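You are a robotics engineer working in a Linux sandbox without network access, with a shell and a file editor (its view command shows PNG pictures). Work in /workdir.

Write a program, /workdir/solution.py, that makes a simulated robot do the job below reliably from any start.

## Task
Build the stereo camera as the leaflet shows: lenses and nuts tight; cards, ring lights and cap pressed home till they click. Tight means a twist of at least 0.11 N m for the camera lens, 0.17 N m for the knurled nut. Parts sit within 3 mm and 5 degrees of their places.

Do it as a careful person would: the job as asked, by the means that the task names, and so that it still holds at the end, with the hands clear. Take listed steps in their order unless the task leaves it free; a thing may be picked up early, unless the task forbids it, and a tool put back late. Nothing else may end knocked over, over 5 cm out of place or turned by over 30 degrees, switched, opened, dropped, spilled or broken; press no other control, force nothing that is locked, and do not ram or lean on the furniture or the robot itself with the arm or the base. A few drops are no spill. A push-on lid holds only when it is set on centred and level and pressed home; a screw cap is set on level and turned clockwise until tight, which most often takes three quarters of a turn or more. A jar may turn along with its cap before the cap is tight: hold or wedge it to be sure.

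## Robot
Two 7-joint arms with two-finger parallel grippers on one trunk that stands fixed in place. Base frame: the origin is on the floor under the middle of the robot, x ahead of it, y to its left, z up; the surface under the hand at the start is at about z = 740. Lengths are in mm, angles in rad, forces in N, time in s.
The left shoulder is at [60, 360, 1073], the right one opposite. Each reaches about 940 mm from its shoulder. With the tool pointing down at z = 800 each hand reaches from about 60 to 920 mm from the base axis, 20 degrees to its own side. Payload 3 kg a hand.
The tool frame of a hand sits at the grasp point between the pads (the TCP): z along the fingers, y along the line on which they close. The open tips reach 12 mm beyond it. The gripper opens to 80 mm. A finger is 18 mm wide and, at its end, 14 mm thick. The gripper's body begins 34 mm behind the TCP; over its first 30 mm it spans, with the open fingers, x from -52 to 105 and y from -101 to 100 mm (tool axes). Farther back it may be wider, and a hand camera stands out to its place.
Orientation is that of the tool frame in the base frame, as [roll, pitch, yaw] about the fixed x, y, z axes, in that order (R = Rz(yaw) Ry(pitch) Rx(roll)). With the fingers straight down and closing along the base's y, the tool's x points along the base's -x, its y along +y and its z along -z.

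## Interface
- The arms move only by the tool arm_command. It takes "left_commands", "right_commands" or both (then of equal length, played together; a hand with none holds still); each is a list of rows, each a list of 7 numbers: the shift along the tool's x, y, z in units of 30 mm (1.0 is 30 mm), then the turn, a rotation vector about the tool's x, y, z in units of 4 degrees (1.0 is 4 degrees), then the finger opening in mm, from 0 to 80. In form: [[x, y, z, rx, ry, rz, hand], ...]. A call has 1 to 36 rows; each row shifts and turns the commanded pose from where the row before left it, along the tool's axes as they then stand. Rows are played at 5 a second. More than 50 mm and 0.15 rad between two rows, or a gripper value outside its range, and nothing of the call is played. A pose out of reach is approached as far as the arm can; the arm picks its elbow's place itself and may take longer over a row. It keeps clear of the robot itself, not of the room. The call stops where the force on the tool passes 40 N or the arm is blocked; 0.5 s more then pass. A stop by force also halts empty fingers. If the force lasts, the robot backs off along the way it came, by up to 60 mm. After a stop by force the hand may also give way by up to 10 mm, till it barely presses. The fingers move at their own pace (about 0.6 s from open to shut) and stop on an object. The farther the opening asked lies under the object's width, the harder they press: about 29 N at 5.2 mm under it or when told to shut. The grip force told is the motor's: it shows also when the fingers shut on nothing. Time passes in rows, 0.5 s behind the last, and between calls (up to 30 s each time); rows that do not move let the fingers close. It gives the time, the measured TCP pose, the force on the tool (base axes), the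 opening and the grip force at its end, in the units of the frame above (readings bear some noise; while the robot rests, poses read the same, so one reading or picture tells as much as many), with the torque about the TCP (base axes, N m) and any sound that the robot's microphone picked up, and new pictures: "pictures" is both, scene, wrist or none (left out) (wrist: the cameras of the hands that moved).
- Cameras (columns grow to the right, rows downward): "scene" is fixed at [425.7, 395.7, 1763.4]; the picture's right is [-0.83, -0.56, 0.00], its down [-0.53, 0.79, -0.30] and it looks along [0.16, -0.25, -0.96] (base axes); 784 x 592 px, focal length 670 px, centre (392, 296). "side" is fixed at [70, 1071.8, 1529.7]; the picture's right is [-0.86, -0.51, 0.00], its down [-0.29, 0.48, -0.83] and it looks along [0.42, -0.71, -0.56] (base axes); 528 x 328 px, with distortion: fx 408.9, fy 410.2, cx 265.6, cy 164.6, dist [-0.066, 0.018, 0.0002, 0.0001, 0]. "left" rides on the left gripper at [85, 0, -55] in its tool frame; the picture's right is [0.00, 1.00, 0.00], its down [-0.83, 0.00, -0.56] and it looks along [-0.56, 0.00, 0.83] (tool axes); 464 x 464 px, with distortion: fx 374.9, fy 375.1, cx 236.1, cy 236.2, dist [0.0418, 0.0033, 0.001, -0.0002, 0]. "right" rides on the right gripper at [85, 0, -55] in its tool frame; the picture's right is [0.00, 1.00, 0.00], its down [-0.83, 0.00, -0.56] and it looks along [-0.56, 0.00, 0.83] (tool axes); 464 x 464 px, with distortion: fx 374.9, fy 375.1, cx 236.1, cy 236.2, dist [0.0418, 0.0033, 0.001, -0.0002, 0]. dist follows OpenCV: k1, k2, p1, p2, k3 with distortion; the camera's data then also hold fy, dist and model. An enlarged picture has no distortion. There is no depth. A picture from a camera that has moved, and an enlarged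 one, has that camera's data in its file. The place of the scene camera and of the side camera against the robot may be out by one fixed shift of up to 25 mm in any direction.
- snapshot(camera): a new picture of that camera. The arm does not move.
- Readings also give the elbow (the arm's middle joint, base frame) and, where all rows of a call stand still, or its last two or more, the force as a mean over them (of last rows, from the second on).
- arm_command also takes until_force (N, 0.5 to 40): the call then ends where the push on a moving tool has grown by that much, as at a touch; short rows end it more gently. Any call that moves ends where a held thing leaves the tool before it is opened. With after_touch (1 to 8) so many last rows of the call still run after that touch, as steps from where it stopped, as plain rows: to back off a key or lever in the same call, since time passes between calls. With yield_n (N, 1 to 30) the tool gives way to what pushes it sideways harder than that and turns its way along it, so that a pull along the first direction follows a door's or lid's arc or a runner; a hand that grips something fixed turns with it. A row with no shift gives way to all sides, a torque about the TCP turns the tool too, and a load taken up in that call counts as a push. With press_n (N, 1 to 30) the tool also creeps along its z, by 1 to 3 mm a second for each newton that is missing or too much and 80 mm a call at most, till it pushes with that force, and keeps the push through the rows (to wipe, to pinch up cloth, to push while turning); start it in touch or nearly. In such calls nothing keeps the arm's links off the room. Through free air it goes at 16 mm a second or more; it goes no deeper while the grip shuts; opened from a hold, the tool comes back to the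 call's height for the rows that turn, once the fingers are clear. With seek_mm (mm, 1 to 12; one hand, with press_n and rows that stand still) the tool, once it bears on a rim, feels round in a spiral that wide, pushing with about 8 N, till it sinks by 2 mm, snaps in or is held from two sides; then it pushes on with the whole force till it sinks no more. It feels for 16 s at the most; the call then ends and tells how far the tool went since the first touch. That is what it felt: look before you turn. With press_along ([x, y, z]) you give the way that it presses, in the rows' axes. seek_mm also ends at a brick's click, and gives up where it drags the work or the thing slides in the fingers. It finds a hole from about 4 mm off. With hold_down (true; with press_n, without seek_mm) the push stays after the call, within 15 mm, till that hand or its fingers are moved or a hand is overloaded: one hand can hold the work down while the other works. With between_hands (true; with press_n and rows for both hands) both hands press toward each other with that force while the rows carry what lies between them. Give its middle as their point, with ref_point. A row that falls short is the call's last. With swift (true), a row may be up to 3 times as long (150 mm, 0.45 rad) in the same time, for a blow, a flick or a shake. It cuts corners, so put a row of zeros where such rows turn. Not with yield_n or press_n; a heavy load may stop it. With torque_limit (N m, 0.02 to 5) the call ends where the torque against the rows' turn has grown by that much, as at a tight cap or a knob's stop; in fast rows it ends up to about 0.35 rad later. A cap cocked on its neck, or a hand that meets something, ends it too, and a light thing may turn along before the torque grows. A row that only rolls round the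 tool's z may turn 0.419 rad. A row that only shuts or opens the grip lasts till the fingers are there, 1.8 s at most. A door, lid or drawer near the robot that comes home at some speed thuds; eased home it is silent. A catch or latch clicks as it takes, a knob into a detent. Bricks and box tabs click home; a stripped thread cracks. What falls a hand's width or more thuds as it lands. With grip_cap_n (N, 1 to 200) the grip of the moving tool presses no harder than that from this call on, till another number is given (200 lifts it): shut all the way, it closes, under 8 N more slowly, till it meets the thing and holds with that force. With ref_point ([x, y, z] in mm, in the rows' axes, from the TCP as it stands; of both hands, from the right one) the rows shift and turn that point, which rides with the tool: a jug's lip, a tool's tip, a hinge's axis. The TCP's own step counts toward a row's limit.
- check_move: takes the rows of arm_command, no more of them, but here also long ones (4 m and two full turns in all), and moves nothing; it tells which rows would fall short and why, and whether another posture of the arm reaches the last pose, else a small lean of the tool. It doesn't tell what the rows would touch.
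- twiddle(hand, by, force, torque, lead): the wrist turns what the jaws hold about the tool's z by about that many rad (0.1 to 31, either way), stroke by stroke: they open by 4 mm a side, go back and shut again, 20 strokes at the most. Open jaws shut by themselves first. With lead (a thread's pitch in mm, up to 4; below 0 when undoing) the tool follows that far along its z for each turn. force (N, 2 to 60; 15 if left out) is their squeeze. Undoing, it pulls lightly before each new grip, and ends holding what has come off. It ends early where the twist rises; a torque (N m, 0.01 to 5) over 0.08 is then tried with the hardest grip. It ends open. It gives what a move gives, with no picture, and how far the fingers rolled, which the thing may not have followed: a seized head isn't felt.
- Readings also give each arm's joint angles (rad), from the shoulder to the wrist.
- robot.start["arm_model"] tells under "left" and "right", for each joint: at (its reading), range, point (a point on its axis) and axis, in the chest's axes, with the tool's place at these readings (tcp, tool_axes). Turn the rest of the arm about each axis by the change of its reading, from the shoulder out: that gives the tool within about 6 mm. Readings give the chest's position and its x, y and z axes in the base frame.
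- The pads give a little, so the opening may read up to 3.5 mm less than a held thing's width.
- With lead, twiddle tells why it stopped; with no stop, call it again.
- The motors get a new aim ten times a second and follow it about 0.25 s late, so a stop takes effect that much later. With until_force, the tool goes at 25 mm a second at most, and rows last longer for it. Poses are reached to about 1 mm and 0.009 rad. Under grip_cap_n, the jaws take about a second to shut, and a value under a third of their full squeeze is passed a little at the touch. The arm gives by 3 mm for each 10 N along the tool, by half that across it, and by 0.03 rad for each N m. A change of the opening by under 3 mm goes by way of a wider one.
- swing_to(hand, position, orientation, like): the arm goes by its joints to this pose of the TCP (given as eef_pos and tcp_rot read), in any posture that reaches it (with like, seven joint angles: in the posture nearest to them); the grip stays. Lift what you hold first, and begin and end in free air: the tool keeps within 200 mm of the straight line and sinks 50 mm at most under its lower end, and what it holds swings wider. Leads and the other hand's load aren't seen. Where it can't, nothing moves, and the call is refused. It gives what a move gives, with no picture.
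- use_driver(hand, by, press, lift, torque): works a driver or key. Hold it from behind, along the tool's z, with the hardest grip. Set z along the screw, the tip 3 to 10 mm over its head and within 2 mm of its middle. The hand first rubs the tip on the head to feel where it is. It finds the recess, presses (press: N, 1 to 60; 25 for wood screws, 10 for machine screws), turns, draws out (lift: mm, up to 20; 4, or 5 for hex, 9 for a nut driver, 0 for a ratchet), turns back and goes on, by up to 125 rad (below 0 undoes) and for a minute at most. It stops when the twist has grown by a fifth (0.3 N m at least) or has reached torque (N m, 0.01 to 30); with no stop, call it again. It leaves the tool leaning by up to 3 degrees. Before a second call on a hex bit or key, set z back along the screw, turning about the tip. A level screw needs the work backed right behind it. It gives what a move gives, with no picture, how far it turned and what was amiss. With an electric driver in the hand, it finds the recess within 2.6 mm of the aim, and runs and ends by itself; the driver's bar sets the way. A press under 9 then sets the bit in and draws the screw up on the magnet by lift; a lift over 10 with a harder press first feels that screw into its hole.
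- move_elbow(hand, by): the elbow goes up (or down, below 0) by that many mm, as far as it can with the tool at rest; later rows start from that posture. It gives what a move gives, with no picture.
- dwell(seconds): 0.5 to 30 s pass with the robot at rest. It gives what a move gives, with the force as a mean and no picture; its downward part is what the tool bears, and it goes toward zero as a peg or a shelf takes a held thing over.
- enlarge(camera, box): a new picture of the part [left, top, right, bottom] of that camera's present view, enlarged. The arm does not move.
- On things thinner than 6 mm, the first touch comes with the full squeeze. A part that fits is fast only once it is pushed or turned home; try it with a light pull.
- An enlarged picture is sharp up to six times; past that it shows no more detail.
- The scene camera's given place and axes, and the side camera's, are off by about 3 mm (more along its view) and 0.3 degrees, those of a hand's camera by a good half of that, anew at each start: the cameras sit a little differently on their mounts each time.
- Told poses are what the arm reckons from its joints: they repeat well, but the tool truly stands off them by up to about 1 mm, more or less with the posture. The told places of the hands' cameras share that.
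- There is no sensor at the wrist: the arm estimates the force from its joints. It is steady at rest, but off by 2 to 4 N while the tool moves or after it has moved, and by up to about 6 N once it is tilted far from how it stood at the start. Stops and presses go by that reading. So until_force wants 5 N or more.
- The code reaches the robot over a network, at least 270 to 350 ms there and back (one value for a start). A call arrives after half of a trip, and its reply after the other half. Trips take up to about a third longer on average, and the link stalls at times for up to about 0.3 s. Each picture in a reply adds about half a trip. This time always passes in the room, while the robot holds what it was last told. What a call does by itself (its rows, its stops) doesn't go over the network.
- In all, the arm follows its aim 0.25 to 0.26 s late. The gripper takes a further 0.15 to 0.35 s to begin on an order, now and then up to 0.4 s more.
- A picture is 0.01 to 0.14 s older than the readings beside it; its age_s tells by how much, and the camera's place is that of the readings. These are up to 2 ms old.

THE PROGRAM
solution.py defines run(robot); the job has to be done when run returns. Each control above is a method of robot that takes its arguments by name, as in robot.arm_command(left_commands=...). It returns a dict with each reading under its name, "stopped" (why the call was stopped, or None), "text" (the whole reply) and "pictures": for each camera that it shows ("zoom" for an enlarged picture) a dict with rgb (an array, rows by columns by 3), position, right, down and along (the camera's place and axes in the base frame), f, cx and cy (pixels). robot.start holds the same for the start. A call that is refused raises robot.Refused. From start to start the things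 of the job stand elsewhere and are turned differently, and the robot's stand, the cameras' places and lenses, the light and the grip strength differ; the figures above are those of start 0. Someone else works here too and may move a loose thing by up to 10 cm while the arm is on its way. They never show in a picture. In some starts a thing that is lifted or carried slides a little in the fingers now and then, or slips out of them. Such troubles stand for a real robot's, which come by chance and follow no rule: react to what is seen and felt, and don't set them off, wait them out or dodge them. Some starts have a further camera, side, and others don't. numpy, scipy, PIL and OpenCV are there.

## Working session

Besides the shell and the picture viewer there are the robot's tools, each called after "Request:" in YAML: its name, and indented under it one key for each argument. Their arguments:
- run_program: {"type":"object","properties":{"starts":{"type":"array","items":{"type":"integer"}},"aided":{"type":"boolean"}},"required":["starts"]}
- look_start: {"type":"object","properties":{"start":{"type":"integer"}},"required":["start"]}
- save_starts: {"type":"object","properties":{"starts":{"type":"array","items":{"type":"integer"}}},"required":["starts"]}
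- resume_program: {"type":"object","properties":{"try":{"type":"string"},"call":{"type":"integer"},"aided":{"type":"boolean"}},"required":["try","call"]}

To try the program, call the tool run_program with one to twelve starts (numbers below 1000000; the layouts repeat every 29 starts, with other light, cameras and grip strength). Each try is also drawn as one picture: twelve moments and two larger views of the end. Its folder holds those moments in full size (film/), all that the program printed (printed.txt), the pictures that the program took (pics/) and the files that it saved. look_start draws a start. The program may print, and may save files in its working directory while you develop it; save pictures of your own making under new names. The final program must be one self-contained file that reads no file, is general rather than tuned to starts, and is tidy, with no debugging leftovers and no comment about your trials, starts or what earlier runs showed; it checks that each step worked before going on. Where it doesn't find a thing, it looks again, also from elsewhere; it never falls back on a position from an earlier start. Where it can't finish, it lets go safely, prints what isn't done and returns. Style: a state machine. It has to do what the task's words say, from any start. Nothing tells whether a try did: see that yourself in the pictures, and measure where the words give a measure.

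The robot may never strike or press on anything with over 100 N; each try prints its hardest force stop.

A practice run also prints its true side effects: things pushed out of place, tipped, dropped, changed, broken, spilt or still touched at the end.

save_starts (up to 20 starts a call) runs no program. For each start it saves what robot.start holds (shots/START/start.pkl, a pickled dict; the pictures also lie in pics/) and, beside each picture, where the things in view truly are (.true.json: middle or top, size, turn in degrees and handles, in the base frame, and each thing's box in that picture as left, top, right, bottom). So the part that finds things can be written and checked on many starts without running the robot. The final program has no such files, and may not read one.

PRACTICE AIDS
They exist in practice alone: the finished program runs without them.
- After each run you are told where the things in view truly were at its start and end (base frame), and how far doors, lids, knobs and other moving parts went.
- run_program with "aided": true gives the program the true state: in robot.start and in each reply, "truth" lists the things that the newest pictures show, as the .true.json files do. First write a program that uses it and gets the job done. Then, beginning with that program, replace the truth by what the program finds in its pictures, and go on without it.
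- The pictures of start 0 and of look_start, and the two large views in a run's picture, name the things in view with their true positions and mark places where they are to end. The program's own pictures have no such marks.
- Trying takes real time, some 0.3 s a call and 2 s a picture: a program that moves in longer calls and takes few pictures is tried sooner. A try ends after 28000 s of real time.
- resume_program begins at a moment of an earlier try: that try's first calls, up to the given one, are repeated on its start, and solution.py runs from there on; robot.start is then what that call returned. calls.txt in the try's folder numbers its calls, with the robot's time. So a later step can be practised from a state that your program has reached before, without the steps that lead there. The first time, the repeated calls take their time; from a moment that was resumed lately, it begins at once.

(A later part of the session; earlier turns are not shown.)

```bash
cd /workdir; cat src/b_vision.py
```

```text
# ---------------------------------------------------------------------------------------------
# Fitting shapes to pictures
# ---------------------------------------------------------------------------------------------

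def log_colour(rgb):
    return np.log(np.asarray(rgb, np.float32) + 12)


TONES = log_colour(list(PALETTE.values()))


class View:
    """A picture without distortion, and where it was taken from."""

    def __init__(self, picture, hand=None, mount=np.zeros(6)):
        self.rgb = np.ascontiguousarray(picture['rgb'], np.uint8)
        self.tones = log_colour(cv2.GaussianBlur(self.rgb.astype(np.float32), (0, 0), 0.8))
        self.focal = float(picture['f'])
        self.centre = np.array([picture['cx'], picture['cy']], float)
        self.eye = np.array(picture['position'], float)
        self.axes = np.array([picture['right'], picture['down'], picture['along']], float).T
        self.hand = hand
        self.remount(mount)

    def remount(self, error):
        """Corrects the camera's place by a shift and a turn in its own axes."""
        self.eye = self.eye + self.axes @ error[:3]
        self.axes = self.axes @ Rotation.from_rotvec(error[3:]).as_matrix()

    def project(self, points):
        own = (points - self.eye) @ self.axes
        depth = np.maximum(own[..., 2], 1e-3)
        return self.centre + self.focal * own[..., :2] / depth[..., None], depth

    def rays(self, pixels):
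        flat = (np.atleast_2d(pixels) - self.centre) / self.focal
        return np.c_[flat, np.ones(len(flat))] @ self.axes.T + 1e-9

    def on_level(self, pixels, z):
        rays = self.rays(pixels)
        return self.eye + rays * ((z - self.eye[2]) / np.minimum(rays[:, 2:], -1e-3))

    def inside(self, pixels, border=0.0):
        size = np.array(self.rgb.shape[1::-1])
        return ((pixels >= border) & (pixels <= size - 1 - border)).all(-1)

    def render(self, pixels, things):
        """The colour and the depth that the models give at these pixels."""
        rays = self.rays(pixels)
        depth = np.where(rays[:, 2] < 0, (TABLE - self.eye[2]) / rays[:, 2], 1e6)
        colour = np.zeros(len(rays), int)
        for thing in things + ([self.hand] if self.hand else []):
            eye, own = thing.to_own(self.eye), rays @ thing.axes
            near = np.flatnonzero((thing.bounds.hit(eye, own) < depth)
                                  | (thing.bounds.distance(eye[None]) < 0))
            for solid in thing.solids if len(near) else ():
                hit = solid.hit(eye, own[near])
                front = hit < depth[near]
                depth[near[front]] = hit[front]
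                colour[near[front]] = COLOURS.index(solid.colour)
        return colour, depth


class Edges:
    """The edges that a group of things should show in a view, and the picture across them.

    For each edge point, `strength` tells how much the picture looks like the expected change of
    colour at each of the offsets `across` (mm); `pull` is the way in the room that offsets count.
    """

    def __init__(self, view, group, scene, reach, focus=None):
        scale = view.focal / max(np.linalg.norm(group[0].middle - view.eye), 30)
        step = max(1.5 if max(t.bounds.half[0] for t in group) < 60 else 2.5, 2.5 / scale)
        found = [(thing.to_room(p), t @ thing.axes.T) for thing in group for solid in thing.solids
                 for p, t in [solid.edges(thing.to_own(view.eye), step)]]
        points, tangents = (np.vstack(part) for part in zip(*found))
        pixels, depth = view.project(points)
        keep = view.inside(pixels, 4) & (depth > 15)
        points, tangents, pixels, depth = points[keep], tangents[keep], pixels[keep], depth[keep]
        along = unit(view.project(points + 0.1 * tangents)[0] - pixels)
        normal, per_mm = along[:, ::-1] * [1, -1], view.focal / depth[:, None]
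        things = group + [thing for thing in scene if thing not in group]
        gap = normal * np.maximum(0.4 * per_mm, 0.7)
        colour, seen = view.render(np.vstack([pixels - gap, pixels + gap]), things)
        colour, seen = colour.reshape(2, -1), seen.reshape(2, -1)
        keep = ((colour[0] != colour[1]) & (colour != COLOURS.index('hand')).all(0)
                & (np.abs(seen.min(0) - depth) < 2 + 3 / per_mm[:, 0]))
        self.points, pixels, normal, per_mm = points[keep], pixels[keep], normal[keep], per_mm[keep]
        self.pull = np.c_[normal, -((pixels - view.centre) * normal).sum(1) / view.focal]
        self.pull = self.pull @ view.axes.T
        self.weight = np.ones(len(self.points))
        if focus is not None:
            self.weight /= 1 + ((self.points - focus) ** 2).sum(1) / 60 ** 2
        self.tolerance = max(0.5, 1.0 / scale)
        pitch = self.tolerance / 3
        count = int(reach / pitch) + 2
        self.across = np.arange(-count, count + 1) * pitch
        self.strength = np.zeros((0, len(self.across)))
        if len(self.points):
            change = TONES[colour[1, keep]] - TONES[colour[0, keep]]
            offsets = np.arange(-count - 4, count + 5) * pitch
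            path = pixels[:, None] + (normal * per_mm)[:, None] * offsets[:, None]
            self.strength = self._steps(view, path.astype(np.float32), change)

    @staticmethod
    def _steps(view, path, change):
        """Steps in colour along each path. Hue counts more than brightness, which shadows alter."""
        key = change - 0.85 * change.mean(1, keepdims=True)
        key /= np.maximum((key * change).sum(1, keepdims=True), 0.05)
        tones = cv2.remap(view.tones, path[..., 0], path[..., 1], cv2.INTER_LINEAR,
                          borderMode=cv2.BORDER_REPLICATE)
        level = (tones * key[:, None].astype(np.float32)).sum(2)
        kernel = np.array([[-1, -2, -2, -1.5, 0, 1.5, 2, 2, 1]], np.float32) / 5.5
        return np.maximum(cv2.filter2D(level, -1, kernel)[:, 4:-4], 0)

    def slopes(self, pivot):
        """How each edge point's offset changes with a shift and a turn about `pivot`."""
        return np.c_[self.pull, np.cross(self.points - pivot, self.pull)]

    def nearest(self, spread):
        """For each edge point, the offset of the best step near it and how much it counts."""
        rows = np.arange(len(self.points))
        padded = np.pad(self.strength, ((0, 0), (1, 1)), constant_values=np.inf)
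        peaks = (self.strength >= padded[:, :-2]) & (self.strength > padded[:, 2:])
        merit = peaks * np.minimum(self.strength, 0.8) * np.exp(-0.5 * (self.across / spread) ** 2)
        best = np.clip(merit.argmax(1), 1, len(self.across) - 2)
        before, peak, after = (self.strength[rows, best + k] for k in (-1, 0, 1))
        fraction = np.clip(0.5 * (after - before) / np.maximum(2 * peak - before - after, 1e-6), -1, 1)
        offset = self.across[best] + fraction * (self.across[1] - self.across[0])
        return offset, self.weight * peaks[rows, best] * np.clip((peak - 0.1) / 0.3, 0, 1)


def solve(slopes, offsets, weights, tolerance, stiffness, pulled=0.0):
    """Robust least squares, with a spring of `stiffness` that pulls the answer to `pulled`."""
    answer = np.zeros(slopes.shape[1])
    for width in (4, 2, 1, 1):
        share = weights / (1 + ((offsets - slopes @ answer) / (width * tolerance)) ** 2)
        answer = np.linalg.solve((slopes.T * share) @ slopes + np.diag(stiffness),
                                 (slopes.T * share) @ offsets + stiffness * pulled)
    return answer


def slide(axis, spread):
    return np.r_[axis, 0, 0, 0] * spread


def swivel(axis, degrees):
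    return np.r_[0, 0, 0, axis] * np.radians(degrees)


def on_table(thing, spread, degrees):
    """The ways in which a standing thing may be off its assumed place, each at its likely size."""
    ways = [slide(X, spread), slide(Y, spread)]
    return ways if thing.looks_round else ways + [swivel(Z, degrees)]


def fit(views, group, scene, ways, search=True, focus=None):
    """Moves a rigid group of things along `ways` till its edges lie on those in the views.

    Returns the share of edge points that then match, and how many there are.
    """
    ways = np.array(ways).T
    pivot = group[0].middle if focus is None else focus
    size = np.linalg.norm(group[0].bounds.half)
    extent = np.linalg.norm(ways[:3], axis=0) + size * np.linalg.norm(ways[3:], axis=0)
    moved, score, count = np.zeros(ways.shape[1]), 0.0, 0
    for stage in range(0 if search else 1, 4):
        reach = 2.2 * np.linalg.norm(extent[:3]) if stage == 0 else 3.0
        edges = [Edges(view, group, scene, reach, focus) for view in views]
        edges = [e for e in edges if len(e.points)]
        count = sum(len(e.points) for e in edges)
        if count < 8:
            return 0.0, count
        slopes = [e.slopes(pivot) @ ways for e in edges]
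        tolerance = np.mean([e.tolerance for e in edges])
        if stage == 0:
            step = best_on_grid(edges, slopes, extent)
        else:
            offsets, weights = (np.concatenate(part) for part in zip(
                *(e.nearest(tolerance * (3 if stage == 1 else 1.5)) for e in edges)))
            step = solve(np.vstack(slopes), offsets, weights, tolerance,
                         np.full(len(moved), 2.0), -moved)
            close = np.abs(offsets - np.vstack(slopes) @ step) < 1.3 * tolerance
            score = (weights * close).sum() / sum(e.weight.sum() for e in edges)
        moved += step
        for thing in group:
            thing.shift(ways @ step, pivot)
        pivot = pivot + (ways @ step)[:3]
    return score, count


def best_on_grid(edges, slopes, extent):
    """Tries the first three ways on a grid of twice their likely size; gives the best step."""
    ticks = [np.linspace(-2, 2, 2 * int(np.clip(2 * e / 1.2, 1, 8)) + 1) for e in extent[:3]]
    grid = np.array(list(product(*ticks)))
    cell = max(e * (t[1] - t[0]) for e, t in zip(extent, ticks))
    merit = np.zeros(len(grid))
    for e, slope in zip(edges, slopes):
        pitch, some = e.across[1] - e.across[0], slice(None, None, len(e.points) // 250 + 1)
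        kernel = np.ones((1, 2 * int(cell / pitch / 2) + 1), np.uint8)
        strength = cv2.dilate(np.minimum(e.strength[some], 0.6), kernel)
        index = np.rint((slope[some, :len(ticks)] @ grid.T - e.across[0]) / pitch).astype(int)
        merit += e.weight[some] @ np.take_along_axis(strength, index.clip(0, len(e.across) - 1), 1)
    best = grid[(merit * (1 - 0.01 * (grid ** 2).sum(1))).argmax()]
    return np.r_[best, np.zeros(len(extent) - len(best))]


def calibrate(views, base, scene):
    """How a hand camera is off its told place, from views of the base at several wrist turns."""
    spread = np.r_[[2.0] * 3, [0.004] * 3]
    total, scores = np.zeros(6), []
    for stage in range(5):
        slopes, offsets, weights, scores = [], [], [], []
        for view in views:
            copy = base.placed(base.position, base.axes)
            others = [thing for thing in scene if thing is not base]
            scores.append(fit([view], [copy], others, on_table(base, 4, 1), stage == 0)[0])
            edges = Edges(view, [copy], others, 3.0)
            offset, weight = edges.nearest(1.0)
            true = base.to_room(copy.to_own(edges.points))
            camera = edges.slopes(view.eye)
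            slopes.append(np.c_[-camera[:, :3] @ view.axes, -camera[:, 3:] @ view.axes,
                                edges.slopes(base.position)[:, [0, 1, 5]]])
            offsets.append(offset + ((edges.points - true) * edges.pull).sum(1))
            weights.append(weight)
        step = solve(np.vstack(slopes), np.concatenate(offsets), np.concatenate(weights), 0.7,
                     np.r_[8 / spread ** 2, 1e-3, 1e-3, 1], np.r_[-total, 0, 0, 0])
        total += step[:6]
        base.shift(np.r_[step[6:8], 0, 0, 0, step[8]], base.position)
        for view in views:
            view.remount(step[:6])
    misfit = [np.average(np.abs(o), weights=w + 1e-9) for o, w in zip(offsets, weights) if len(o)]
    return total, min(scores), max(misfit, default=np.inf)
```

```bash
cd /workdir; cat src/c_survey.py src/d_arm.py
```

```text
# ---------------------------------------------------------------------------------------------
# Finding things on the table
# ---------------------------------------------------------------------------------------------

CELL = 4.0
GRID = np.dstack(np.meshgrid(np.arange(340, 1140, CELL), np.arange(-680, 840, CELL), indexing='ij'))
HIDDEN = -1
LEAFLET_WIDTH, LEAFLET_SLOPE, LEAFLET_HEIGHT = 410.0, 60.0, 270.0

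# The colours told apart in wide views, each with the least share of its full depth that counts.
HUES = {'table': 0.9, 'grey': 1.0, 'red': 0.45, 'orange': 0.8, 'gold': 0.6, 'yellow': 0.7,
        'green': 0.6, 'blue': 0.9, 'purple': 0.55}
MARKS = {
    'base': ('grey', 'black', 'green', 'blue'), 'hood': ('yellow', 'gold'), 'green card': ('green',),
    'blue card': ('blue',), 'ring light': ('grey',), 'projector': ('gold', 'yellow'),
    'cube': ('red',), 'filter': ('purple',), 'cap': ('orange',), 'nut': ('grey',), 'lens': ('black',),
}
SYMMETRY = {'base': 360, 'hood': 180, 'green card': 180, 'blue card': 180, 'projector': 180, 'cube': 90}


def is_any(labels, *colours):
    return np.isin(labels, [COLOURS.index(name) for name in colours])


def sort_colours(view):
    """Labels each pixel with a colour, taking the table's blue as the measure of the light."""
    tones = view.tones
    bluish = (tones[..., 2] - tones[..., 0] > 0.3) & (tones[..., 1] - tones[..., 0] > 0.15)
    if bluish.mean() > 0.05:
        tones = tones - np.median(tones[bluish], axis=0) + TONES[0]
    chroma, misfits = np.diff(tones, axis=2), []
    for name, palest in HUES.items():
        hue = np.diff(TONES[COLOURS.index(name)])
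        depth = np.clip(chroma @ hue / (hue @ hue), palest, 1.2)
        misfits.append(np.linalg.norm(chroma - depth[..., None] * hue, axis=2))
    labels = np.array([COLOURS.index(name) for name in HUES])[np.argmin(misfits, axis=0)]
    shade = cv2.morphologyEx(tones[..., 1], cv2.MORPH_BLACKHAT, np.ones((45, 45), np.uint8))
    dark = (shade * misfits[0] > 0.055) & (tones[..., 2] < TONES[0, 2] - 0.3)
    labels[dark & is_any(labels, 'table', 'grey', 'blue')] = COLOURS.index('black')
    return labels


def leaflet_board(foot, yaw, width):
    """The leaflet on its stand; it leans away from the robot along `yaw`."""
    cuts = np.linspace(0, LEAFLET_HEIGHT / np.sin(np.radians(LEAFLET_SLOPE)), 25)
    return Thing('leaflet', np.array([*foot, TABLE]), turn(Z, yaw) @ turn(Y, 90 - LEAFLET_SLOPE),
                 [block('white', 30, width, low, high, x=15) for low, high in zip(cuts, cuts[1:])])


class Survey:
    """Wide views of the table, and the search for things in them."""

    def __init__(self, views):
        self.views, self.labels = views, [sort_colours(view) for view in views]
        for view, labels in zip(self.views, self.labels):
            coarse = np.dstack(np.meshgrid(*[np.arange(2, n, 4) for n in labels.shape[::-1]]))
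            hand = is_any(view.render(coarse.reshape(-1, 2), [])[0], 'hand')
            hand = cv2.dilate(hand.reshape(coarse.shape[:2]).astype(np.uint8), np.ones((3, 3)))
            labels[cv2.resize(hand, labels.shape[::-1], interpolation=cv2.INTER_NEAREST) > 0] = HIDDEN
        self.tabletop = self._tabletop()

    def _tabletop(self):
        """The cells of the grid that lie within the outline of the table."""
        bare = (self.share(('table',), TABLE) > 0.6).astype(np.uint8)
        bare = cv2.morphologyEx(bare, cv2.MORPH_OPEN, np.ones((7, 7), np.uint8))
        patches = cv2.findContours(bare, cv2.RETR_EXTERNAL, cv2.CHAIN_APPROX_SIMPLE)[0]
        if patches:
            cv2.fillConvexPoly(bare, cv2.convexHull(max(patches, key=cv2.contourArea)), 2)
        return cv2.erode(bare, np.ones((5, 5), np.uint8)) == 2

    def explain(self, thing, pad=2.0):
        """Blanks out a thing that has been found, so that it is not taken for another."""
        for view, labels in zip(self.views, self.labels):
            mask = np.zeros(labels.shape, np.uint8)
            for solid in thing.solids:
                pixels, depth = view.project(thing.to_room(solid.grown(pad).edges(X * 1e3, 3.0)[0]))
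                if (depth > 10).any():
                    cv2.fillConvexPoly(mask, cv2.convexHull(pixels[depth > 10].astype(np.int32)), 1)
            labels[mask > 0] = HIDDEN

    def share(self, colours, z):
        """For each cell of the grid at height z, the share of views that show these colours."""
        marked, seen = np.zeros((2, *GRID.shape[:2]), np.float32)
        for view, labels in zip(self.views, self.labels):
            pixels = view.project(np.dstack([GRID, np.full(GRID.shape[:2], z)]))[0]
            masks = np.dstack([is_any(labels, *colours), labels != HIDDEN])
            flat = cv2.remap(cv2.blur(masks.astype(np.float32), (3, 3)),
                             pixels.clip(-9, 9999).astype(np.float32), None, cv2.INTER_LINEAR)
            marked, seen = marked + flat[..., 0], seen + flat[..., 1]
        return marked / np.maximum(seen, 0.5)

    def spots(self, model, count):
        """The likeliest places and turns for a thing, judged by its colours alone."""
        share = self.share(MARKS[model.kind], model.middle[2])
        length, width = np.ptp(model.outline(), axis=0)[:2] / 2
        is_long = length > 50
        if not is_long:
            length = width = (length + width) / 2 + 1
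        size = int((length + 20) / CELL)
        cells = np.dstack(np.meshgrid(*[np.arange(-size, size + 1) * CELL] * 2, indexing='ij'))
        yaws, answers = np.arange(0, 180, 5) if is_long else [0], []
        for yaw in yaws:
            own = np.abs(cells @ turn(Z, yaw)[:2, :2])
            off = (own - [length, width]).max(2) if is_long else np.linalg.norm(own, axis=2) - length
            core, rim = off < 0, (off > 5) & (off < 20)
            kernel = core / core.sum() - 0.9 * rim / rim.sum()
            answers.append(cv2.filter2D(share, -1, kernel.astype(np.float32)))
        best, which = np.max(answers, axis=0) * self.tabletop, np.argmax(answers, axis=0)
        for _ in range(count):
            cell = np.unravel_index(best.argmax(), best.shape)
            if best[cell] < 0.1:
                return
            yield GRID[cell], yaws[which[cell]] if is_long else None
            best[np.linalg.norm(GRID - GRID[cell], axis=2) < 22] = 0

    def best_view(self, thing, scene):
        """The view that shows the thing most fully and largest."""
        def merit(view):
            pixels, depth = view.project(thing.outline(10.0))
            free = view.inside(pixels, 6) & (view.render(pixels, scene)[1] > depth - 15)
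            return free.mean() ** 4 * view.focal / np.linalg.norm(thing.middle - view.eye)
        return max(self.views, key=merit)

    def colour_match(self, thing):
        """How well the views show the thing's main colour on it and table around it."""
        main = max(thing.solids, key=lambda s: np.prod(s.half) * (s.colour != 'black')).colour
        main = 'black' if thing.kind == 'lens' else main
        inner, outer = [], []
        for view, labels in zip(self.views, self.labels):
            corners = view.project(thing.outline())[0]
            margin = 10 * view.focal / np.linalg.norm(thing.middle - view.eye)
            pixels = np.linspace(corners.min(0) - margin, corners.max(0) + margin, 40)
            pixels = np.dstack(np.meshgrid(*pixels.T)).reshape(-1, 2)
            pixels = pixels[view.inside(pixels)]
            seen = labels[tuple(np.rint(pixels[:, ::-1]).astype(int).T)]
            colour = view.render(pixels, [thing])[0][seen != HIDDEN]
            marked = is_any(seen[seen != HIDDEN], *MARKS[thing.kind])
            inner += list(marked[is_any(colour, main)])
            outer += list(marked[is_any(colour, 'table')])
        if min(len(inner), len(outer)) < 15:
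            return 0.0
        return float(np.clip((np.mean(inner) - 1.5 * np.mean(outer)) / 0.6, 0, 1))

    def confirm(self, thing, scene, spread, degrees):
        """Fits a thing in its best view and tells how well its edges match."""
        view = self.best_view(thing, scene)
        score, count = fit([view], [thing], scene, on_table(thing, spread, degrees))
        return score * min(1.0, count / (150 if thing.bounds.half[0] > 100 else 20))

    def find(self, model, wanted, scene):
        """Up to `wanted` further things that rest as `model` does, each with how sure it is."""
        found = []
        for place, yaw in self.spots(model, wanted + 3) if wanted else ():
            period = SYMMETRY.get(model.kind, 360) if model.axes[2, 2] > 0.9 else 360
            if yaw is not None:
                yaws, spread, degrees = np.arange(yaw, yaw + period, 180), 9, 2.5
            else:
                yaws, spread, degrees = [0] if model.looks_round else range(0, period, 30), 6, 8
            tries = []
            for angle in yaws:
                thing = model.placed(model.position + [*(place - model.middle[:2]), 0], model.axes)
                thing.shift(swivel(Z, angle), thing.middle)
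                tries.append((self.confirm(thing, scene, spread, degrees), thing))
            score, thing = max(tries, key=lambda item: item[0])
            found.append((self.colour_match(thing) * np.sqrt(score), thing))
            found.sort(key=lambda item: -item[0])
            found = [item for k, item in enumerate(found) if all(
                item[1].distance(other.middle[None])[0] > 6 for _, other in found[:k])]
            if sum(sure > 0.8 for sure, _ in found) >= wanted:
                break
        return found[:wanted]

    def leaflet(self):
        """The leaflet, found by the line where its paper meets the table."""
        paper = self.share(('grey',), TABLE) > 0.6
        table = self.share(('table',), TABLE) > 0.6
        wide = cv2.blur(paper.astype(np.float32), (15, 15)) > 0.5
        points = GRID[np.roll(table, 2, 0) & paper & np.roll(wide, -7, 0) & (GRID[..., 0] > 820)]
        lines = [(yaw, x, own[np.abs(own[:, 0] - x) < 5, 1])
                 for yaw in np.arange(-30, 30.1, 1.0) for own in [points @ turn(Z, yaw)[:2, :2]]
                 for x in np.unique(np.round(own[:, 0] / CELL) * CELL)]
        yaw, x, along = max(lines, key=lambda line: len(line[2]), default=(0, 0, []))
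        if len(along) < 15:
            return None
        foot = turn(Z, yaw)[:2, :2] @ [x - 2, (along.min() + along.max()) / 2]
        return leaflet_board(foot, yaw, max(np.ptp(along), 2 * LEAFLET_WIDTH - np.ptp(along)))


# ---------------------------------------------------------------------------------------------
# The arms
# ---------------------------------------------------------------------------------------------
# A pose is [x, y, z, yaw, tilt, roll]. At zero angles the fingers point down and close along y,
# with the camera on the robot's side. A tilt above zero raises the camera.

SWIFT, STEADY, GUARDED, CREEP = (70, 16), (45, 8), (5, 4), (2, 2)    # mm and degrees a row
FULL_STRETCH = 719.0
MISHAPS = ('left the tool', 'passed its limit', 'blocked')


class Setback(Exception):
    """A step did not go as planned."""


def tool_axes(poses):
    angles = np.asarray(poses)[..., [3, 5, 4]] + [0, 0, 180]
    return Rotation.from_euler('ZXY', angles, degrees=True).as_matrix()


def pose_from(position, axes, near_yaw):
    yaw, roll, tilt = Rotation.from_matrix(axes).as_euler('ZXY', degrees=True)
    return np.r_[position, near_yaw + wrap(yaw - near_yaw), wrap(tilt - 180), roll]


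def at_height(pose, z):
    return np.r_[pose[:2], z, pose[3:]]


def turned_about(pose, centre, degrees):
    """The pose after a turn about the vertical through `centre`."""
    place = centre[:2] + turn(Z, degrees)[:2, :2] @ (pose[:2] - centre[:2])
    return np.r_[place, pose[2], pose[3] + degrees, pose[4:]]


class Arm:
    """One arm: collects rows, plays them, and keeps track of its pose and of what it holds."""

    def __init__(self, robot, side):
        self.robot, self.side, self.reply = robot, side, robot.start
        self.sign = 1 if side == 'left' else -1
        self.shoulder = np.array(robot.start['chest position']) + [60, 360 * self.sign, 0]
        self.twist_range = (-164 - 45 * self.sign, 164 - 45 * self.sign)
        self.rows, self.opening, self.clicked = [], 80.0, False
        self.mount, self.load = None, None
        self.take_bearings()

    def take_bearings(self):
        """Reads the pose afresh, counting the turns of the wrist from its last joint."""
        yaw = self.bearing(self.reading('eef_pos')) - np.degrees(self.reading('joint angles')[6])
        self.pose = np.array([0, 0, 0, yaw, 0, 0])
        self.pose = self.measured

    def reading(self, name):
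        return np.array(self.reply[f'{self.side}_{name}'], float)

    def grips(self, width):
        return abs(self.reading('grip_width') - width) < 2.5 and self.reading('grip_force') > 3

    @property
    def measured(self):
        axes = Rotation.from_euler('xyz', self.reading('tcp_rot')).as_matrix()
        return pose_from(self.reading('eef_pos'), axes, self.pose[3])

    @property
    def held(self):
        """The load as a thing in the room."""
        pose = self.measured
        axes = tool_axes(pose)
        return self.load.placed(pose[:3] + axes @ self.load.position, axes @ self.load.axes)

    def note_load(self, thing, pose):
        axes = tool_axes(pose)
        self.load = thing.placed((thing.position - pose[:3]) @ axes, axes.T @ thing.axes)

    def pose_for(self, target, near):
        """The pose, close to `near`, that has the load upright at a target."""
        axes = tool_axes(near)
        axes = Rotation.from_rotvec(np.cross(axes @ self.load.axes[:, 2], Z)).as_matrix() @ axes
        if target.kind in SYMMETRY:
            yaw = self.load.placed(target.position, axes @ self.load.axes).yaw
            axes = turn(Z, wrap(target.yaw - yaw, min(SYMMETRY[target.kind], 180))) @ axes
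        return pose_from(target.position - axes @ self.load.position, axes, near[3])

    def bearing(self, points):
        off = points[..., :2] - self.shoulder[:2]
        return np.degrees(np.arctan2(off[..., 1], off[..., 0]))

    def posture(self, poses):
        """For each pose, how far the arm is stretched and how far its wrist is twisted."""
        own = np.einsum('ni,nij->nj', poses[:, :3] - self.shoulder, tool_axes(poses))
        stretch = np.hypot(own[:, 2] - 207, np.hypot(own[:, 0], own[:, 1]) - 88)
        rough = poses[:, 3] - self.bearing(poses)
        return stretch, rough + wrap(np.degrees(np.arctan2(-own[:, 1], -own[:, 0])) - rough)

    def drawn_in(self, poses):
        """The poses, those out of reach moved toward the shoulder."""
        poses = np.array(poses, float)
        for _ in range(4):
            excess = np.maximum(self.posture(poses)[0] - (FULL_STRETCH - 4), 0)
            poses[:, :2] -= unit(poses[:, :2] - self.shoulder[:2]) * excess[:, None]
        return poses

    def to(self, goal, pace=STEADY):
        """Adds the rows that lead to a pose."""
        change = goal - self.pose
        count = max(np.linalg.norm(change[:3]) / pace[0], np.linalg.norm(change[3:]) / pace[1], 1)
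        for pose in np.linspace(self.pose, goal, int(np.ceil(count - 1e-6)) + 1)[1:]:
            axes = tool_axes(self.pose)
            rotation = Rotation.from_matrix(axes.T @ tool_axes(pose)).as_rotvec(degrees=True)
            self.rows.append([*((pose - self.pose)[:3] @ axes / 30).tolist(),
                              *(rotation / 4).tolist(), self.opening])
            self.pose = pose
        return self

    def to_height(self, z, pace=STEADY):
        return self.to(at_height(self.pose, z), pace)

    def to_over(self, goal, height):
        """Moves level till it is over a pose, then down to `height` above it."""
        self.to(at_height(goal, self.pose[2]))
        self.to_height(min(self.pose[2], goal[2] + height), (25, 2)).play()

    def wait(self, count=1):
        self.rows += [[0.0] * 6 + [self.opening]] * count
        return self

    def grip(self, opening):
        self.opening = float(np.clip(opening, 0, 80))
        return self.wait()

    def play(self, **options):
        """Plays the rows collected. Only a move that feels its way may stop early."""
        rows, self.rows = self.rows, []
        if 'press_n' in options:
            options['press_along'] = (-Z @ tool_axes(self.measured)).tolist()
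        for first in range(0, len(rows), 36):
            self.reply = self.robot.arm_command(
                **{f'{self.side}_commands': rows[first:first + 36]}, **options)
            self.clicked |= any(line.startswith('heard') and ('snap' in line or 'click' in line)
                                for line in self.reply['text'].splitlines())
            if self.reply['stopped']:
                break
        feels = bool(options.keys() & {'until_force', 'press_n', 'torque_limit'})
        stopped, measured = self.reply['stopped'], self.measured
        if stopped or 'seek_mm' in options:
            self.pose = measured
        elif 'press_n' in options:
            self.pose[2] = measured[2] - 0.3 * options['press_n']
        elif not feels and (self.load or self.reading('grip_force') < 3):
            slack = np.array([0.8, 0.8, 0.8, 0.5, 0.5, 0.5])
            self.pose = measured + np.clip(self.pose - measured, -slack, slack)
        if self.load and self.reading('grip_width') < 4:
            raise Setback(f'the {self.load.kind} has left the fingers')
        if stopped and (not feels or any(word in stopped for word in MISHAPS)):
            raise Setback(f'the {self.side} arm was {stopped.split(";")[0]}')
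        return bool(stopped)

    def twiddle(self, **options):
        """Turns what stands between the fingers. Tells whether it reached the torque asked for."""
        self.reply = self.robot.twiddle(hand=self.side, **options)
        self.opening = float(self.reading('grip_width'))
        self.take_bearings()
        return 'torque asked' in (self.reply['stopped'] or '')

    def reaches(self, poses):
        """Asks the robot whether the arm could go through these poses from where it stands."""
        start = self.pose
        for pose in poses:
            self.to(pose, (200, 30))
        rows, self.rows, self.pose = self.rows[:36], [], start
        reply = self.robot.check_move(**{f'{self.side}_commands': rows})
        return 'would fall short' not in reply['text']

    def look(self):
        """A new picture of the hand's camera."""
        width = self.robot.start['pictures'][self.side]['rgb'].shape[1]
        picture = self.robot.enlarge(camera=self.side, box=[0, 0, width, width])['pictures']['zoom']
        pose = self.measured
        hand = Thing('hand', pose[:3], tool_axes(pose), fingers(float(self.reading('grip_width')), 1))
        return View(picture, hand, np.zeros(6) if self.mount is None else self.mount)
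```

```bash
cd /workdir; cat src/e_plan.py; cat src/z_debug.py
```

```text
# ---------------------------------------------------------------------------------------------
# Planning
# ---------------------------------------------------------------------------------------------

@dataclass(frozen=True)
class Grip:
    """A way to hold a part."""
    width: float                # between the pads
    tips: float                 # height of the fingertips above its foot
    period: float = 15          # the hand may be turned by any multiple of this
    across: float = 0           # yaw of the hand against the part
    tilts: tuple = (0, 10, -10, 18, -18, 26, -26, 33, -33)

    def pose(self, thing, yaw, tilt):
        drop = 12 * np.cos(np.radians(tilt)) + 9 * abs(np.sin(np.radians(tilt)))
        return np.array([*thing.position[:2], thing.position[2] + self.tips + drop, yaw, tilt, 0])

    @property
    def wide(self):
        return min(self.width + 13, 80)

    @property
    def loose(self):
        return min(self.width + 8, 80)


@dataclass(frozen=True)
class Seating:
    """How a kind of part goes into the camera."""
    height: float               # of its foot above the table once it is home
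    depth: float                # how far above that it may first bear on a rim
    entered: float = 2.5        # within this of home, it has passed that rim
    host: str = 'base'          # what it sits in
    clicks: bool = False


@dataclass(frozen=True)
class Thread:
    """How a part is screwed on."""
    travel: float
    pitch: float
    torque: float               # N m to tighten it with
    stroke: float               # degrees that the hand turns from where it sets the part on
    tilt: float


# The first grip seats a part. A second one, by a round top, only moves it about the table.
GRIPS = {
    'base': [Grip(74.8, 4, 180, tilts=(0, 10, -10, 18))],
    'green card': [Grip(9.7, 27, 180, across=90)],
    'blue card': [Grip(9.7, 27, 180, across=90)],
    'projector': [Grip(33.8, 25, 180), Grip(17.8, 47.5)],
    'cube': [Grip(29.7, 13, 90), Grip(28.0, 32)],
    'lens': [Grip(29.2, 20.5)],
    'hood': [Grip(53.8, 53, 180, tilts=(0, 10, 18)), Grip(20.0, 78.8)],
    'nut': [Grip(24.2, 2.5, 10)],
    'filter': [Grip(33.1, 6.5)],
    'ring light': [Grip(53.4, 3.5)],
    'cap': [Grip(29.0, 3)],
}
SEATINGS = {
    'green card': Seating(12, 10, 7.8, clicks=True),
    'blue card': Seating(12, 10, 7.8, clicks=True),
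    'projector': Seating(12, 10),
    'cube': Seating(12, 10),
    'lens': Seating(45, 3, 1.5, 'cube'),
    'hood': Seating(12, 13),
    'nut': Seating(17, 2, 1.2),
    'filter': Seating(90, 6, 2.5, 'hood'),
    'ring light': Seating(90, 6, 4, 'hood', clicks=True),
    'cap': Seating(90, 6, 4, 'hood', clicks=True),
}
THREADS = {'lens': Thread(2.2, 0.75, 0.17, 80, 0), 'nut': Thread(6.0, 1.0, 0.19, 76, -26)}

# The leaflet's steps: each part, and its place along the base.
STEPS = [('green card', -37.5), ('blue card', 37.5), ('projector', 0), ('cube', -75), ('cube', 75),
         ('lens', -75), ('lens', 75), ('hood', 0), ('nut', -141), ('nut', 141), ('filter', -75),
         ('filter', 75), ('ring light', -75), ('ring light', 75), ('cap', 0)]


def skin(solids, step):
    """Points spread over the faces of some blocks."""
    points = []
    for solid in solids:
        grid = np.array(list(product(*(np.linspace(-1, 1, int(2 * h / step) + 2) for h in solid.half))))
        points.append(solid.centre + grid[np.abs(grid).max(1) == 1] * solid.half)
    return np.vstack(points)


BODY_POINTS = skin(HAND_BODY, 20.0)


@lru_cache(None)
def finger_points(opening):
    return skin(fingers(opening), 9.0)


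class Ground:
    """A map of how high things stand on the table."""
    PITCH, CORNER, SHAPE = 2.0, np.array([200.0, -800.0]), (550, 900)

    def __init__(self, things):
        self.heights = np.full(self.SHAPE, TABLE, np.float32)
        hulls = [thing.to_room(solid.corners()) for thing in things for solid in thing.solids]
        for hull in sorted(hulls, key=lambda points: points[:, 2].max()):
            cells = np.rint((hull[:, :2] - self.CORNER) / self.PITCH).astype(np.int32)
            cv2.fillConvexPoly(self.heights, cv2.convexHull(cells[:, ::-1].copy()), hull[:, 2].max())
        self.widened = {}

    def cells(self, points):
        index = np.rint((points[..., :2] - self.CORNER) / self.PITCH).astype(int)
        return index[..., 0].clip(0, self.SHAPE[0] - 1), index[..., 1].clip(0, self.SHAPE[1] - 1)

    def headroom(self, poses, points, pad):
        """For each pose, how far these points of the tool are above all that is within `pad`."""
        if pad not in self.widened:
            size = 2 * round(pad / self.PITCH) + 1
            disc = cv2.getStructuringElement(cv2.MORPH_ELLIPSE, (size, size))
            self.widened[pad] = cv2.dilate(self.heights, disc)
        points = poses[:, None, :3] + points @ tool_axes(poses).transpose(0, 2, 1)
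        return (points[..., 2] - self.widened[pad][self.cells(points)]).min(1)

    def elbow_room(self, tabletop):
        """For each cell, how far it is from any thing and from the table's edge."""
        outline = cv2.convexHull(np.column_stack(self.cells(GRID[tabletop])[::-1]).astype(np.int32))
        free = cv2.fillConvexPoly(np.zeros(self.SHAPE, np.uint8), outline, 1)
        free[self.heights > TABLE + 1] = 0
        return cv2.distanceTransform(free, cv2.DIST_L2, 5) * self.PITCH


def nominal_seat(base, step):
    kind, along = step
    return Thing(kind, base.to_room([along, 0, SEATINGS[kind].height]), base.axes)


@dataclass(eq=False)
class Move:
    """One arm takes a part to a target: a seat in the camera, or a free place on the table."""
    arm: Arm
    grip: Grip
    part: Thing
    pick: np.ndarray
    target: Thing
    place: np.ndarray
    cost: float
    is_step: bool


def cheapest(moves):
    return min(filter(None, moves), key=lambda move: move.cost, default=None)


class Planner:
    """Finds the next move toward getting a part into its seat."""

    def __init__(self, arms, loose, others, tabletop, failed):
        self.arms, self.loose, self.others = arms, loose, others
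        self.tabletop, self.failed = tabletop, failed
        self.holds = lru_cache(None)(self._holds)

    def _holds(self, arm, grip, thing, ground, purpose):
        """The best poses to 'pick', 'put' or 'seat' a thing, with their costs.

        There is one for each way the thing can lie in the hand: tilt and yaw against the thing.
        """
        thread = THREADS.get(thing.kind) if purpose == 'seat' else None
        stroke = thread.stroke if thread else 0
        yaws = thing.yaw + grip.across + stroke / 2 + np.arange(-720, 720, grip.period)
        yaws = yaws[np.abs(yaws - arm.bearing(thing.position) - np.mean(arm.twist_range)) < 185]
        poses = np.array([grip.pose(thing, yaw, tilt) for yaw in yaws
                          for tilt in ([thread.tilt] if thread else grip.tilts)])
        opening = grip.wide if purpose == 'pick' else grip.loose
        costs = np.max([self.strain(arm, poses - back * np.eye(6)[3], opening, ground, purpose)
                        for back in np.linspace(0, stroke, 1 + int(stroke / 15))], axis=0)
        best, symmetry = {}, min(SYMMETRY.get(thing.kind, 1), 180)
        for cost, pose in zip(costs, poses):
            lie = (pose[4], round(pose[3] - thing.yaw) % symmetry)
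            if cost < best.get(lie, (np.inf,))[0]:
                best[lie] = (cost, pose)
        return best

    def seat_cost(self, seat, ground):
        return min((cost for arm in self.arms for cost, _ in
                    self.holds(arm, GRIPS[seat.kind][0], seat, ground, 'seat').values()), default=np.inf)

    def strain(self, arm, poses, opening, ground, purpose):
        """How awkward each pose is; infinite where it is out of reach or would touch something."""
        stretch, twist = arm.posture(poses)
        stretch = np.maximum(stretch, arm.posture(poses + 90 * np.eye(6)[2])[0])
        twist = np.abs(twist - np.mean(arm.twist_range))
        costs = (0.003 * poses[:, 4] ** 2 + twist / 300
                 + 0.05 * np.maximum(stretch - 675, 0) + 0.1 * np.maximum(twist - 135, 0))
        for failed_arm, pose in self.failed:
            costs += 6 * (failed_arm is arm) * (np.abs(poses - pose).max(1) < 25)
        costs[(stretch > FULL_STRETCH - (12 if purpose == 'seat' else 6)) | (twist > 152)] = np.inf
        open_ = np.isfinite(costs)
        if open_.any():
            tips, poses = finger_points(opening), poses[open_]
            clear = ((ground.headroom(poses, tips, 2) > -0.5)
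                     & (ground.headroom(poses, BODY_POINTS, 6) > 4))
            costs[open_] += (np.where(clear, 0, np.inf) + 2 * (ground.headroom(poses, tips, 8) < -0.5)
                             + 2 * (ground.headroom(poses, BODY_POINTS, 18) < 8))
        return costs

    def transfer(self, part, target, ground, is_step):
        """The best way for one arm to take a part to a target, if there is one."""
        moves, grips = [], GRIPS[part.kind]
        for arm, grip in product(self.arms, grips[:1] if is_step else grips):
            picks = self.holds(arm, grip, part, ground, 'pick')
            places = self.holds(arm, grip, target, ground, 'seat' if is_step else 'put') if picks else {}
            for lie in picks.keys() & places.keys():
                (pick_cost, pick), (place_cost, place) = picks[lie], places[lie]
                cost = pick_cost + place_cost + 5 * (grip is not grips[0])
                moves.append(Move(arm, grip, part, pick, target, place, cost, is_step))
        return cheapest(moves)

    def free_places(self, thing, ground, toward):
        """Places on the table with room for a thing, the handiest first."""
        room, places = ground.elbow_room(self.tabletop), []
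        spots = GRID[::6, ::6][self.tabletop[::6, ::6]]
        period = min(SYMMETRY.get(thing.kind, 1), 180)
        for yaw in thing.yaw + np.arange(0, period, 30):
            outline = standing(thing.kind, 0, 0, yaw).outline(12.0)[:, :2]
            margin = room[ground.cells(spots[:, None] + outline)].min(1)
            costs = (np.linalg.norm(spots - toward, axis=1) - 4 * np.minimum(margin, 60)
                     + 0.2 * abs(wrap(yaw - thing.yaw, period)))
            places += [(cost, *spot, yaw) for cost, spot in zip(costs[margin > 22], spots[margin > 22])]
        return [standing(thing.kind, *place[1:]) for place in sorted(places)[:250]]

    def relocation(self, thing, rest, toward, follow_up):
        """A move of a thing to a free place, from where `follow_up` gives a finite further cost."""
        ground, moves = Ground(rest), []
        for place in self.free_places(thing, ground, toward):
            move = self.transfer(thing, place, ground, False)
            further = follow_up(place, ground) if move else np.inf
            if np.isfinite(further):
                move.cost += further + 8
                moves.append(move)
                if len(moves) == 6:
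                    break
        return cheapest(moves)

    def fetch(self, seat, things):
        """A move that seats a part of the right kind, or hands it to a place from where it can be."""
        def onward(place, ground):
            move = self.transfer(place, seat, ground, True)
            return move.cost if move else np.inf

        parts = [thing for thing in things if thing.kind == seat.kind and thing not in self.others]
        rests = [[thing for thing in things if thing is not part] for part in parts]
        grounds = [Ground(rest) for rest in rests]
        move = cheapest(self.transfer(part, seat, ground, True) for part, ground in zip(parts, grounds))
        if move and move.cost < 15:
            return move
        middle = np.array([560.0, seat.position[1] / 2])
        return cheapest([move] + [
            self.relocation(part, rest, middle, onward) for part, rest, ground in zip(parts, rests, grounds)
            if np.isfinite(self.seat_cost(seat, ground))])

    def clearing(self, seat):
        """A move that takes a loose thing out of the way of a step."""
        things = self.loose + self.others
        spots = np.array([seat.middle] + [t.middle for t in self.loose if t.kind == seat.kind])
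        for blocker in sorted(self.loose, key=lambda thing: -thing.bounds.half[2]):
            rest = [thing for thing in things if thing is not blocker]
            if blocker.distance(spots).min() > 150 or 'card' in blocker.kind or not self.fetch(seat, rest):
                continue

            def onward(place, _):
                if place.distance(seat.middle[None])[0] < 130:
                    return np.inf
                move = self.fetch(seat, rest + [place])
                return move.cost if move else np.inf

            move = self.relocation(blocker, rest, blocker.position[:2], onward)
            if move:
                return move
        return None

    def base_cost(self, base):
        """How awkward the most demanding steps are with the base standing so."""
        fixed = [thing for thing in self.others if thing.kind in ('holder', 'leaflet')]
        bare, hooded = Ground(fixed), Ground(fixed + [nominal_seat(base, ('hood', 0))])
        return sum(self.seat_cost(nominal_seat(base, step), hooded if step[0] == 'nut' else bare)
                   for step in STEPS if step[0] in ('lens', 'hood', 'nut'))

    def base_move(self, base):
        """A move of the base to where the arms can do every step."""
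        rest = [thing for thing in self.loose + self.others if thing is not base]
        return self.relocation(base, rest, np.array([620.0, base.position[1] / 2]),
                               lambda place, _: self.base_cost(place))

    def next_move(self, base, seat, is_empty):
        if is_empty and not np.isfinite(self.base_cost(base)):
            return self.base_move(base)
        return self.fetch(seat, self.loose + self.others) or self.clearing(seat)


# ===== development hooks =====
import pickle, time, traceback
LOG = open('log.txt', 'w')
CALLS = [0]
TRUTH = {}
NAME = {'camera base': 'base', 'camera cube': 'cube', 'pattern projector': 'projector', 'camera hood': 'hood', 'lens filter': 'filter', 'image card': 'green card', 'power card': 'blue card', 'camera lens': 'lens', 'knurled nut': 'nut', 'ring light': 'ring light', 'projector cap': 'cap'}
VIEWS = []
def log(*a):
    LOG.write(' '.join(str(np.round(x, 2).tolist()) if isinstance(x, (np.ndarray, float, np.floating)) else str(x) for x in a) + '\n'); LOG.flush()
class Spy:
    def __init__(s, r): s.r = r; s.start = r.start; s.Refused = r.Refused; s.last = r.start
    def __getattr__(s, name):
        def call(**k):
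            out = getattr(s.r, name)(**k); CALLS[0] += 1
            if 't' in out: s.last = out
            if out.get('truth'): TRUTH['now'] = out['truth']
            if name == 'arm_command':
                h = 'left' if 'left_commands' in k else 'right'
                log('   .', CALLS[0], out['t'], h[0], len(k[h + '_commands']), {a[:5]: b for a, b in k.items() if 'comm' not in a and a not in ('swift', 'press_along')} or '', out[h + '_eef_pos'], 'F', out[h + '_wrist_force'], 'Tz', out[h + '_wrist_torque'][2], 'w', out[h + '_grip_width'], out[h + '_grip_force'],
                    [l[:150].replace('the force on the tool changed by as much as was asked', 'force') for l in out['text'].split('\n') if l and not l.startswith(('left_', 'right_', 'chest', 't:', 'left joints', 'right joints'))] or '')
            if name == 'twiddle': log('   . twiddle', CALLS[0], out['t'], out['fingers rolled'], out['strokes'], out['stopped'], out[k['hand'] + '_eef_pos'])
            if name == 'check_move' and 'would fall short' in out['text']: log('   check', out['text'][:400])
            return out
        return call
def truth_near(thing):
    c = [t for t in TRUTH.get('now', []) if NAME.get(t['name']) == thing.kind]
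    if not c: return ''
    t = min(c, key=lambda t: np.linalg.norm(np.array(t['centre']) - thing.middle))
    return 'truth %s yaw %s tilt %s foot %s' % (t['centre'], t['yaw'], t['tilt'], t['foot_top_z'][0])
_fit = fit
def fit(views, group, scene, ways, search=True, focus=None):
    p, a = group[0].position.copy(), group[0].axes.copy()
    r = _fit(views, group, scene, ways, search, focus)
    import sys
    who = sys._getframe(1).f_code.co_name
    if who not in ('confirm', 'calibrate'):
        g = group[0]
        log('      fit', who, g.kind, len(group), 'score %.2f n %d' % r, 'moved', g.position - p, Rotation.from_matrix(g.axes @ a.T).as_rotvec(degrees=True), 'at', g.position, round(g.yaw, 1), truth_near(g))
    return r
_look = Arm.look
def look(s):
    v = _look(s); VIEWS.append((CALLS[0], s.side, v.rgb, v.focal, v.centre, v.eye.copy(), v.axes.copy(), s.measured, float(s.reading('grip_width')), TRUTH.get('now')))
    log('   look', len(VIEWS) - 1, s.measured)
    return v
Arm.look = look
def wrap_state(name):
    f = getattr(Builder, name)
    def g(s):
        log('==', name, s.robot.last['t'], len(s.mounted))
        t0 = time.process_time()
        try: r = f(s)
        except Exception as e:
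            if 'no way' in str(e): s.setbacks = 99
            log('!!', name, type(e).__name__, e, '' if isinstance(e, Setback) else traceback.format_exc()); raise
        if name == 'choose' and s.move and r.__name__ in ('sight', 'approach'):
            m = s.move; log('   plan', m.arm.side, m.part.kind, 'step' if m.is_step else 'relocate', m.grip.width, m.pick, '->', m.place, 'cost', m.cost, 'cpu', time.process_time() - t0)
        if name == 'survey': log('   found', [(t.kind[:5], *t.position[:2].round().astype(int).tolist(), round(t.yaw)) for t in s.scene])
        if name == 'calibrate': log('   mounts', *[np.r_[a.mount[:3], np.degrees(a.mount[3:])] for a in s.arms])
        if s.stale: log('   STALE')
        return r
    g.__name__ = name
    setattr(Builder, name, g)
for n in STATES_TO_LOG: wrap_state(n)
def run(robot):
    b = Builder(Spy(robot))
    try: b.run()
    finally:
        log('end', b.robot.last['t'], len(b.mounted))
        pickle.dump([(v[0], v[1], cv2.imencode('.png', v[2])[1]) + v[3:] for v in VIEWS], open('views.pkl', 'wb'))
```

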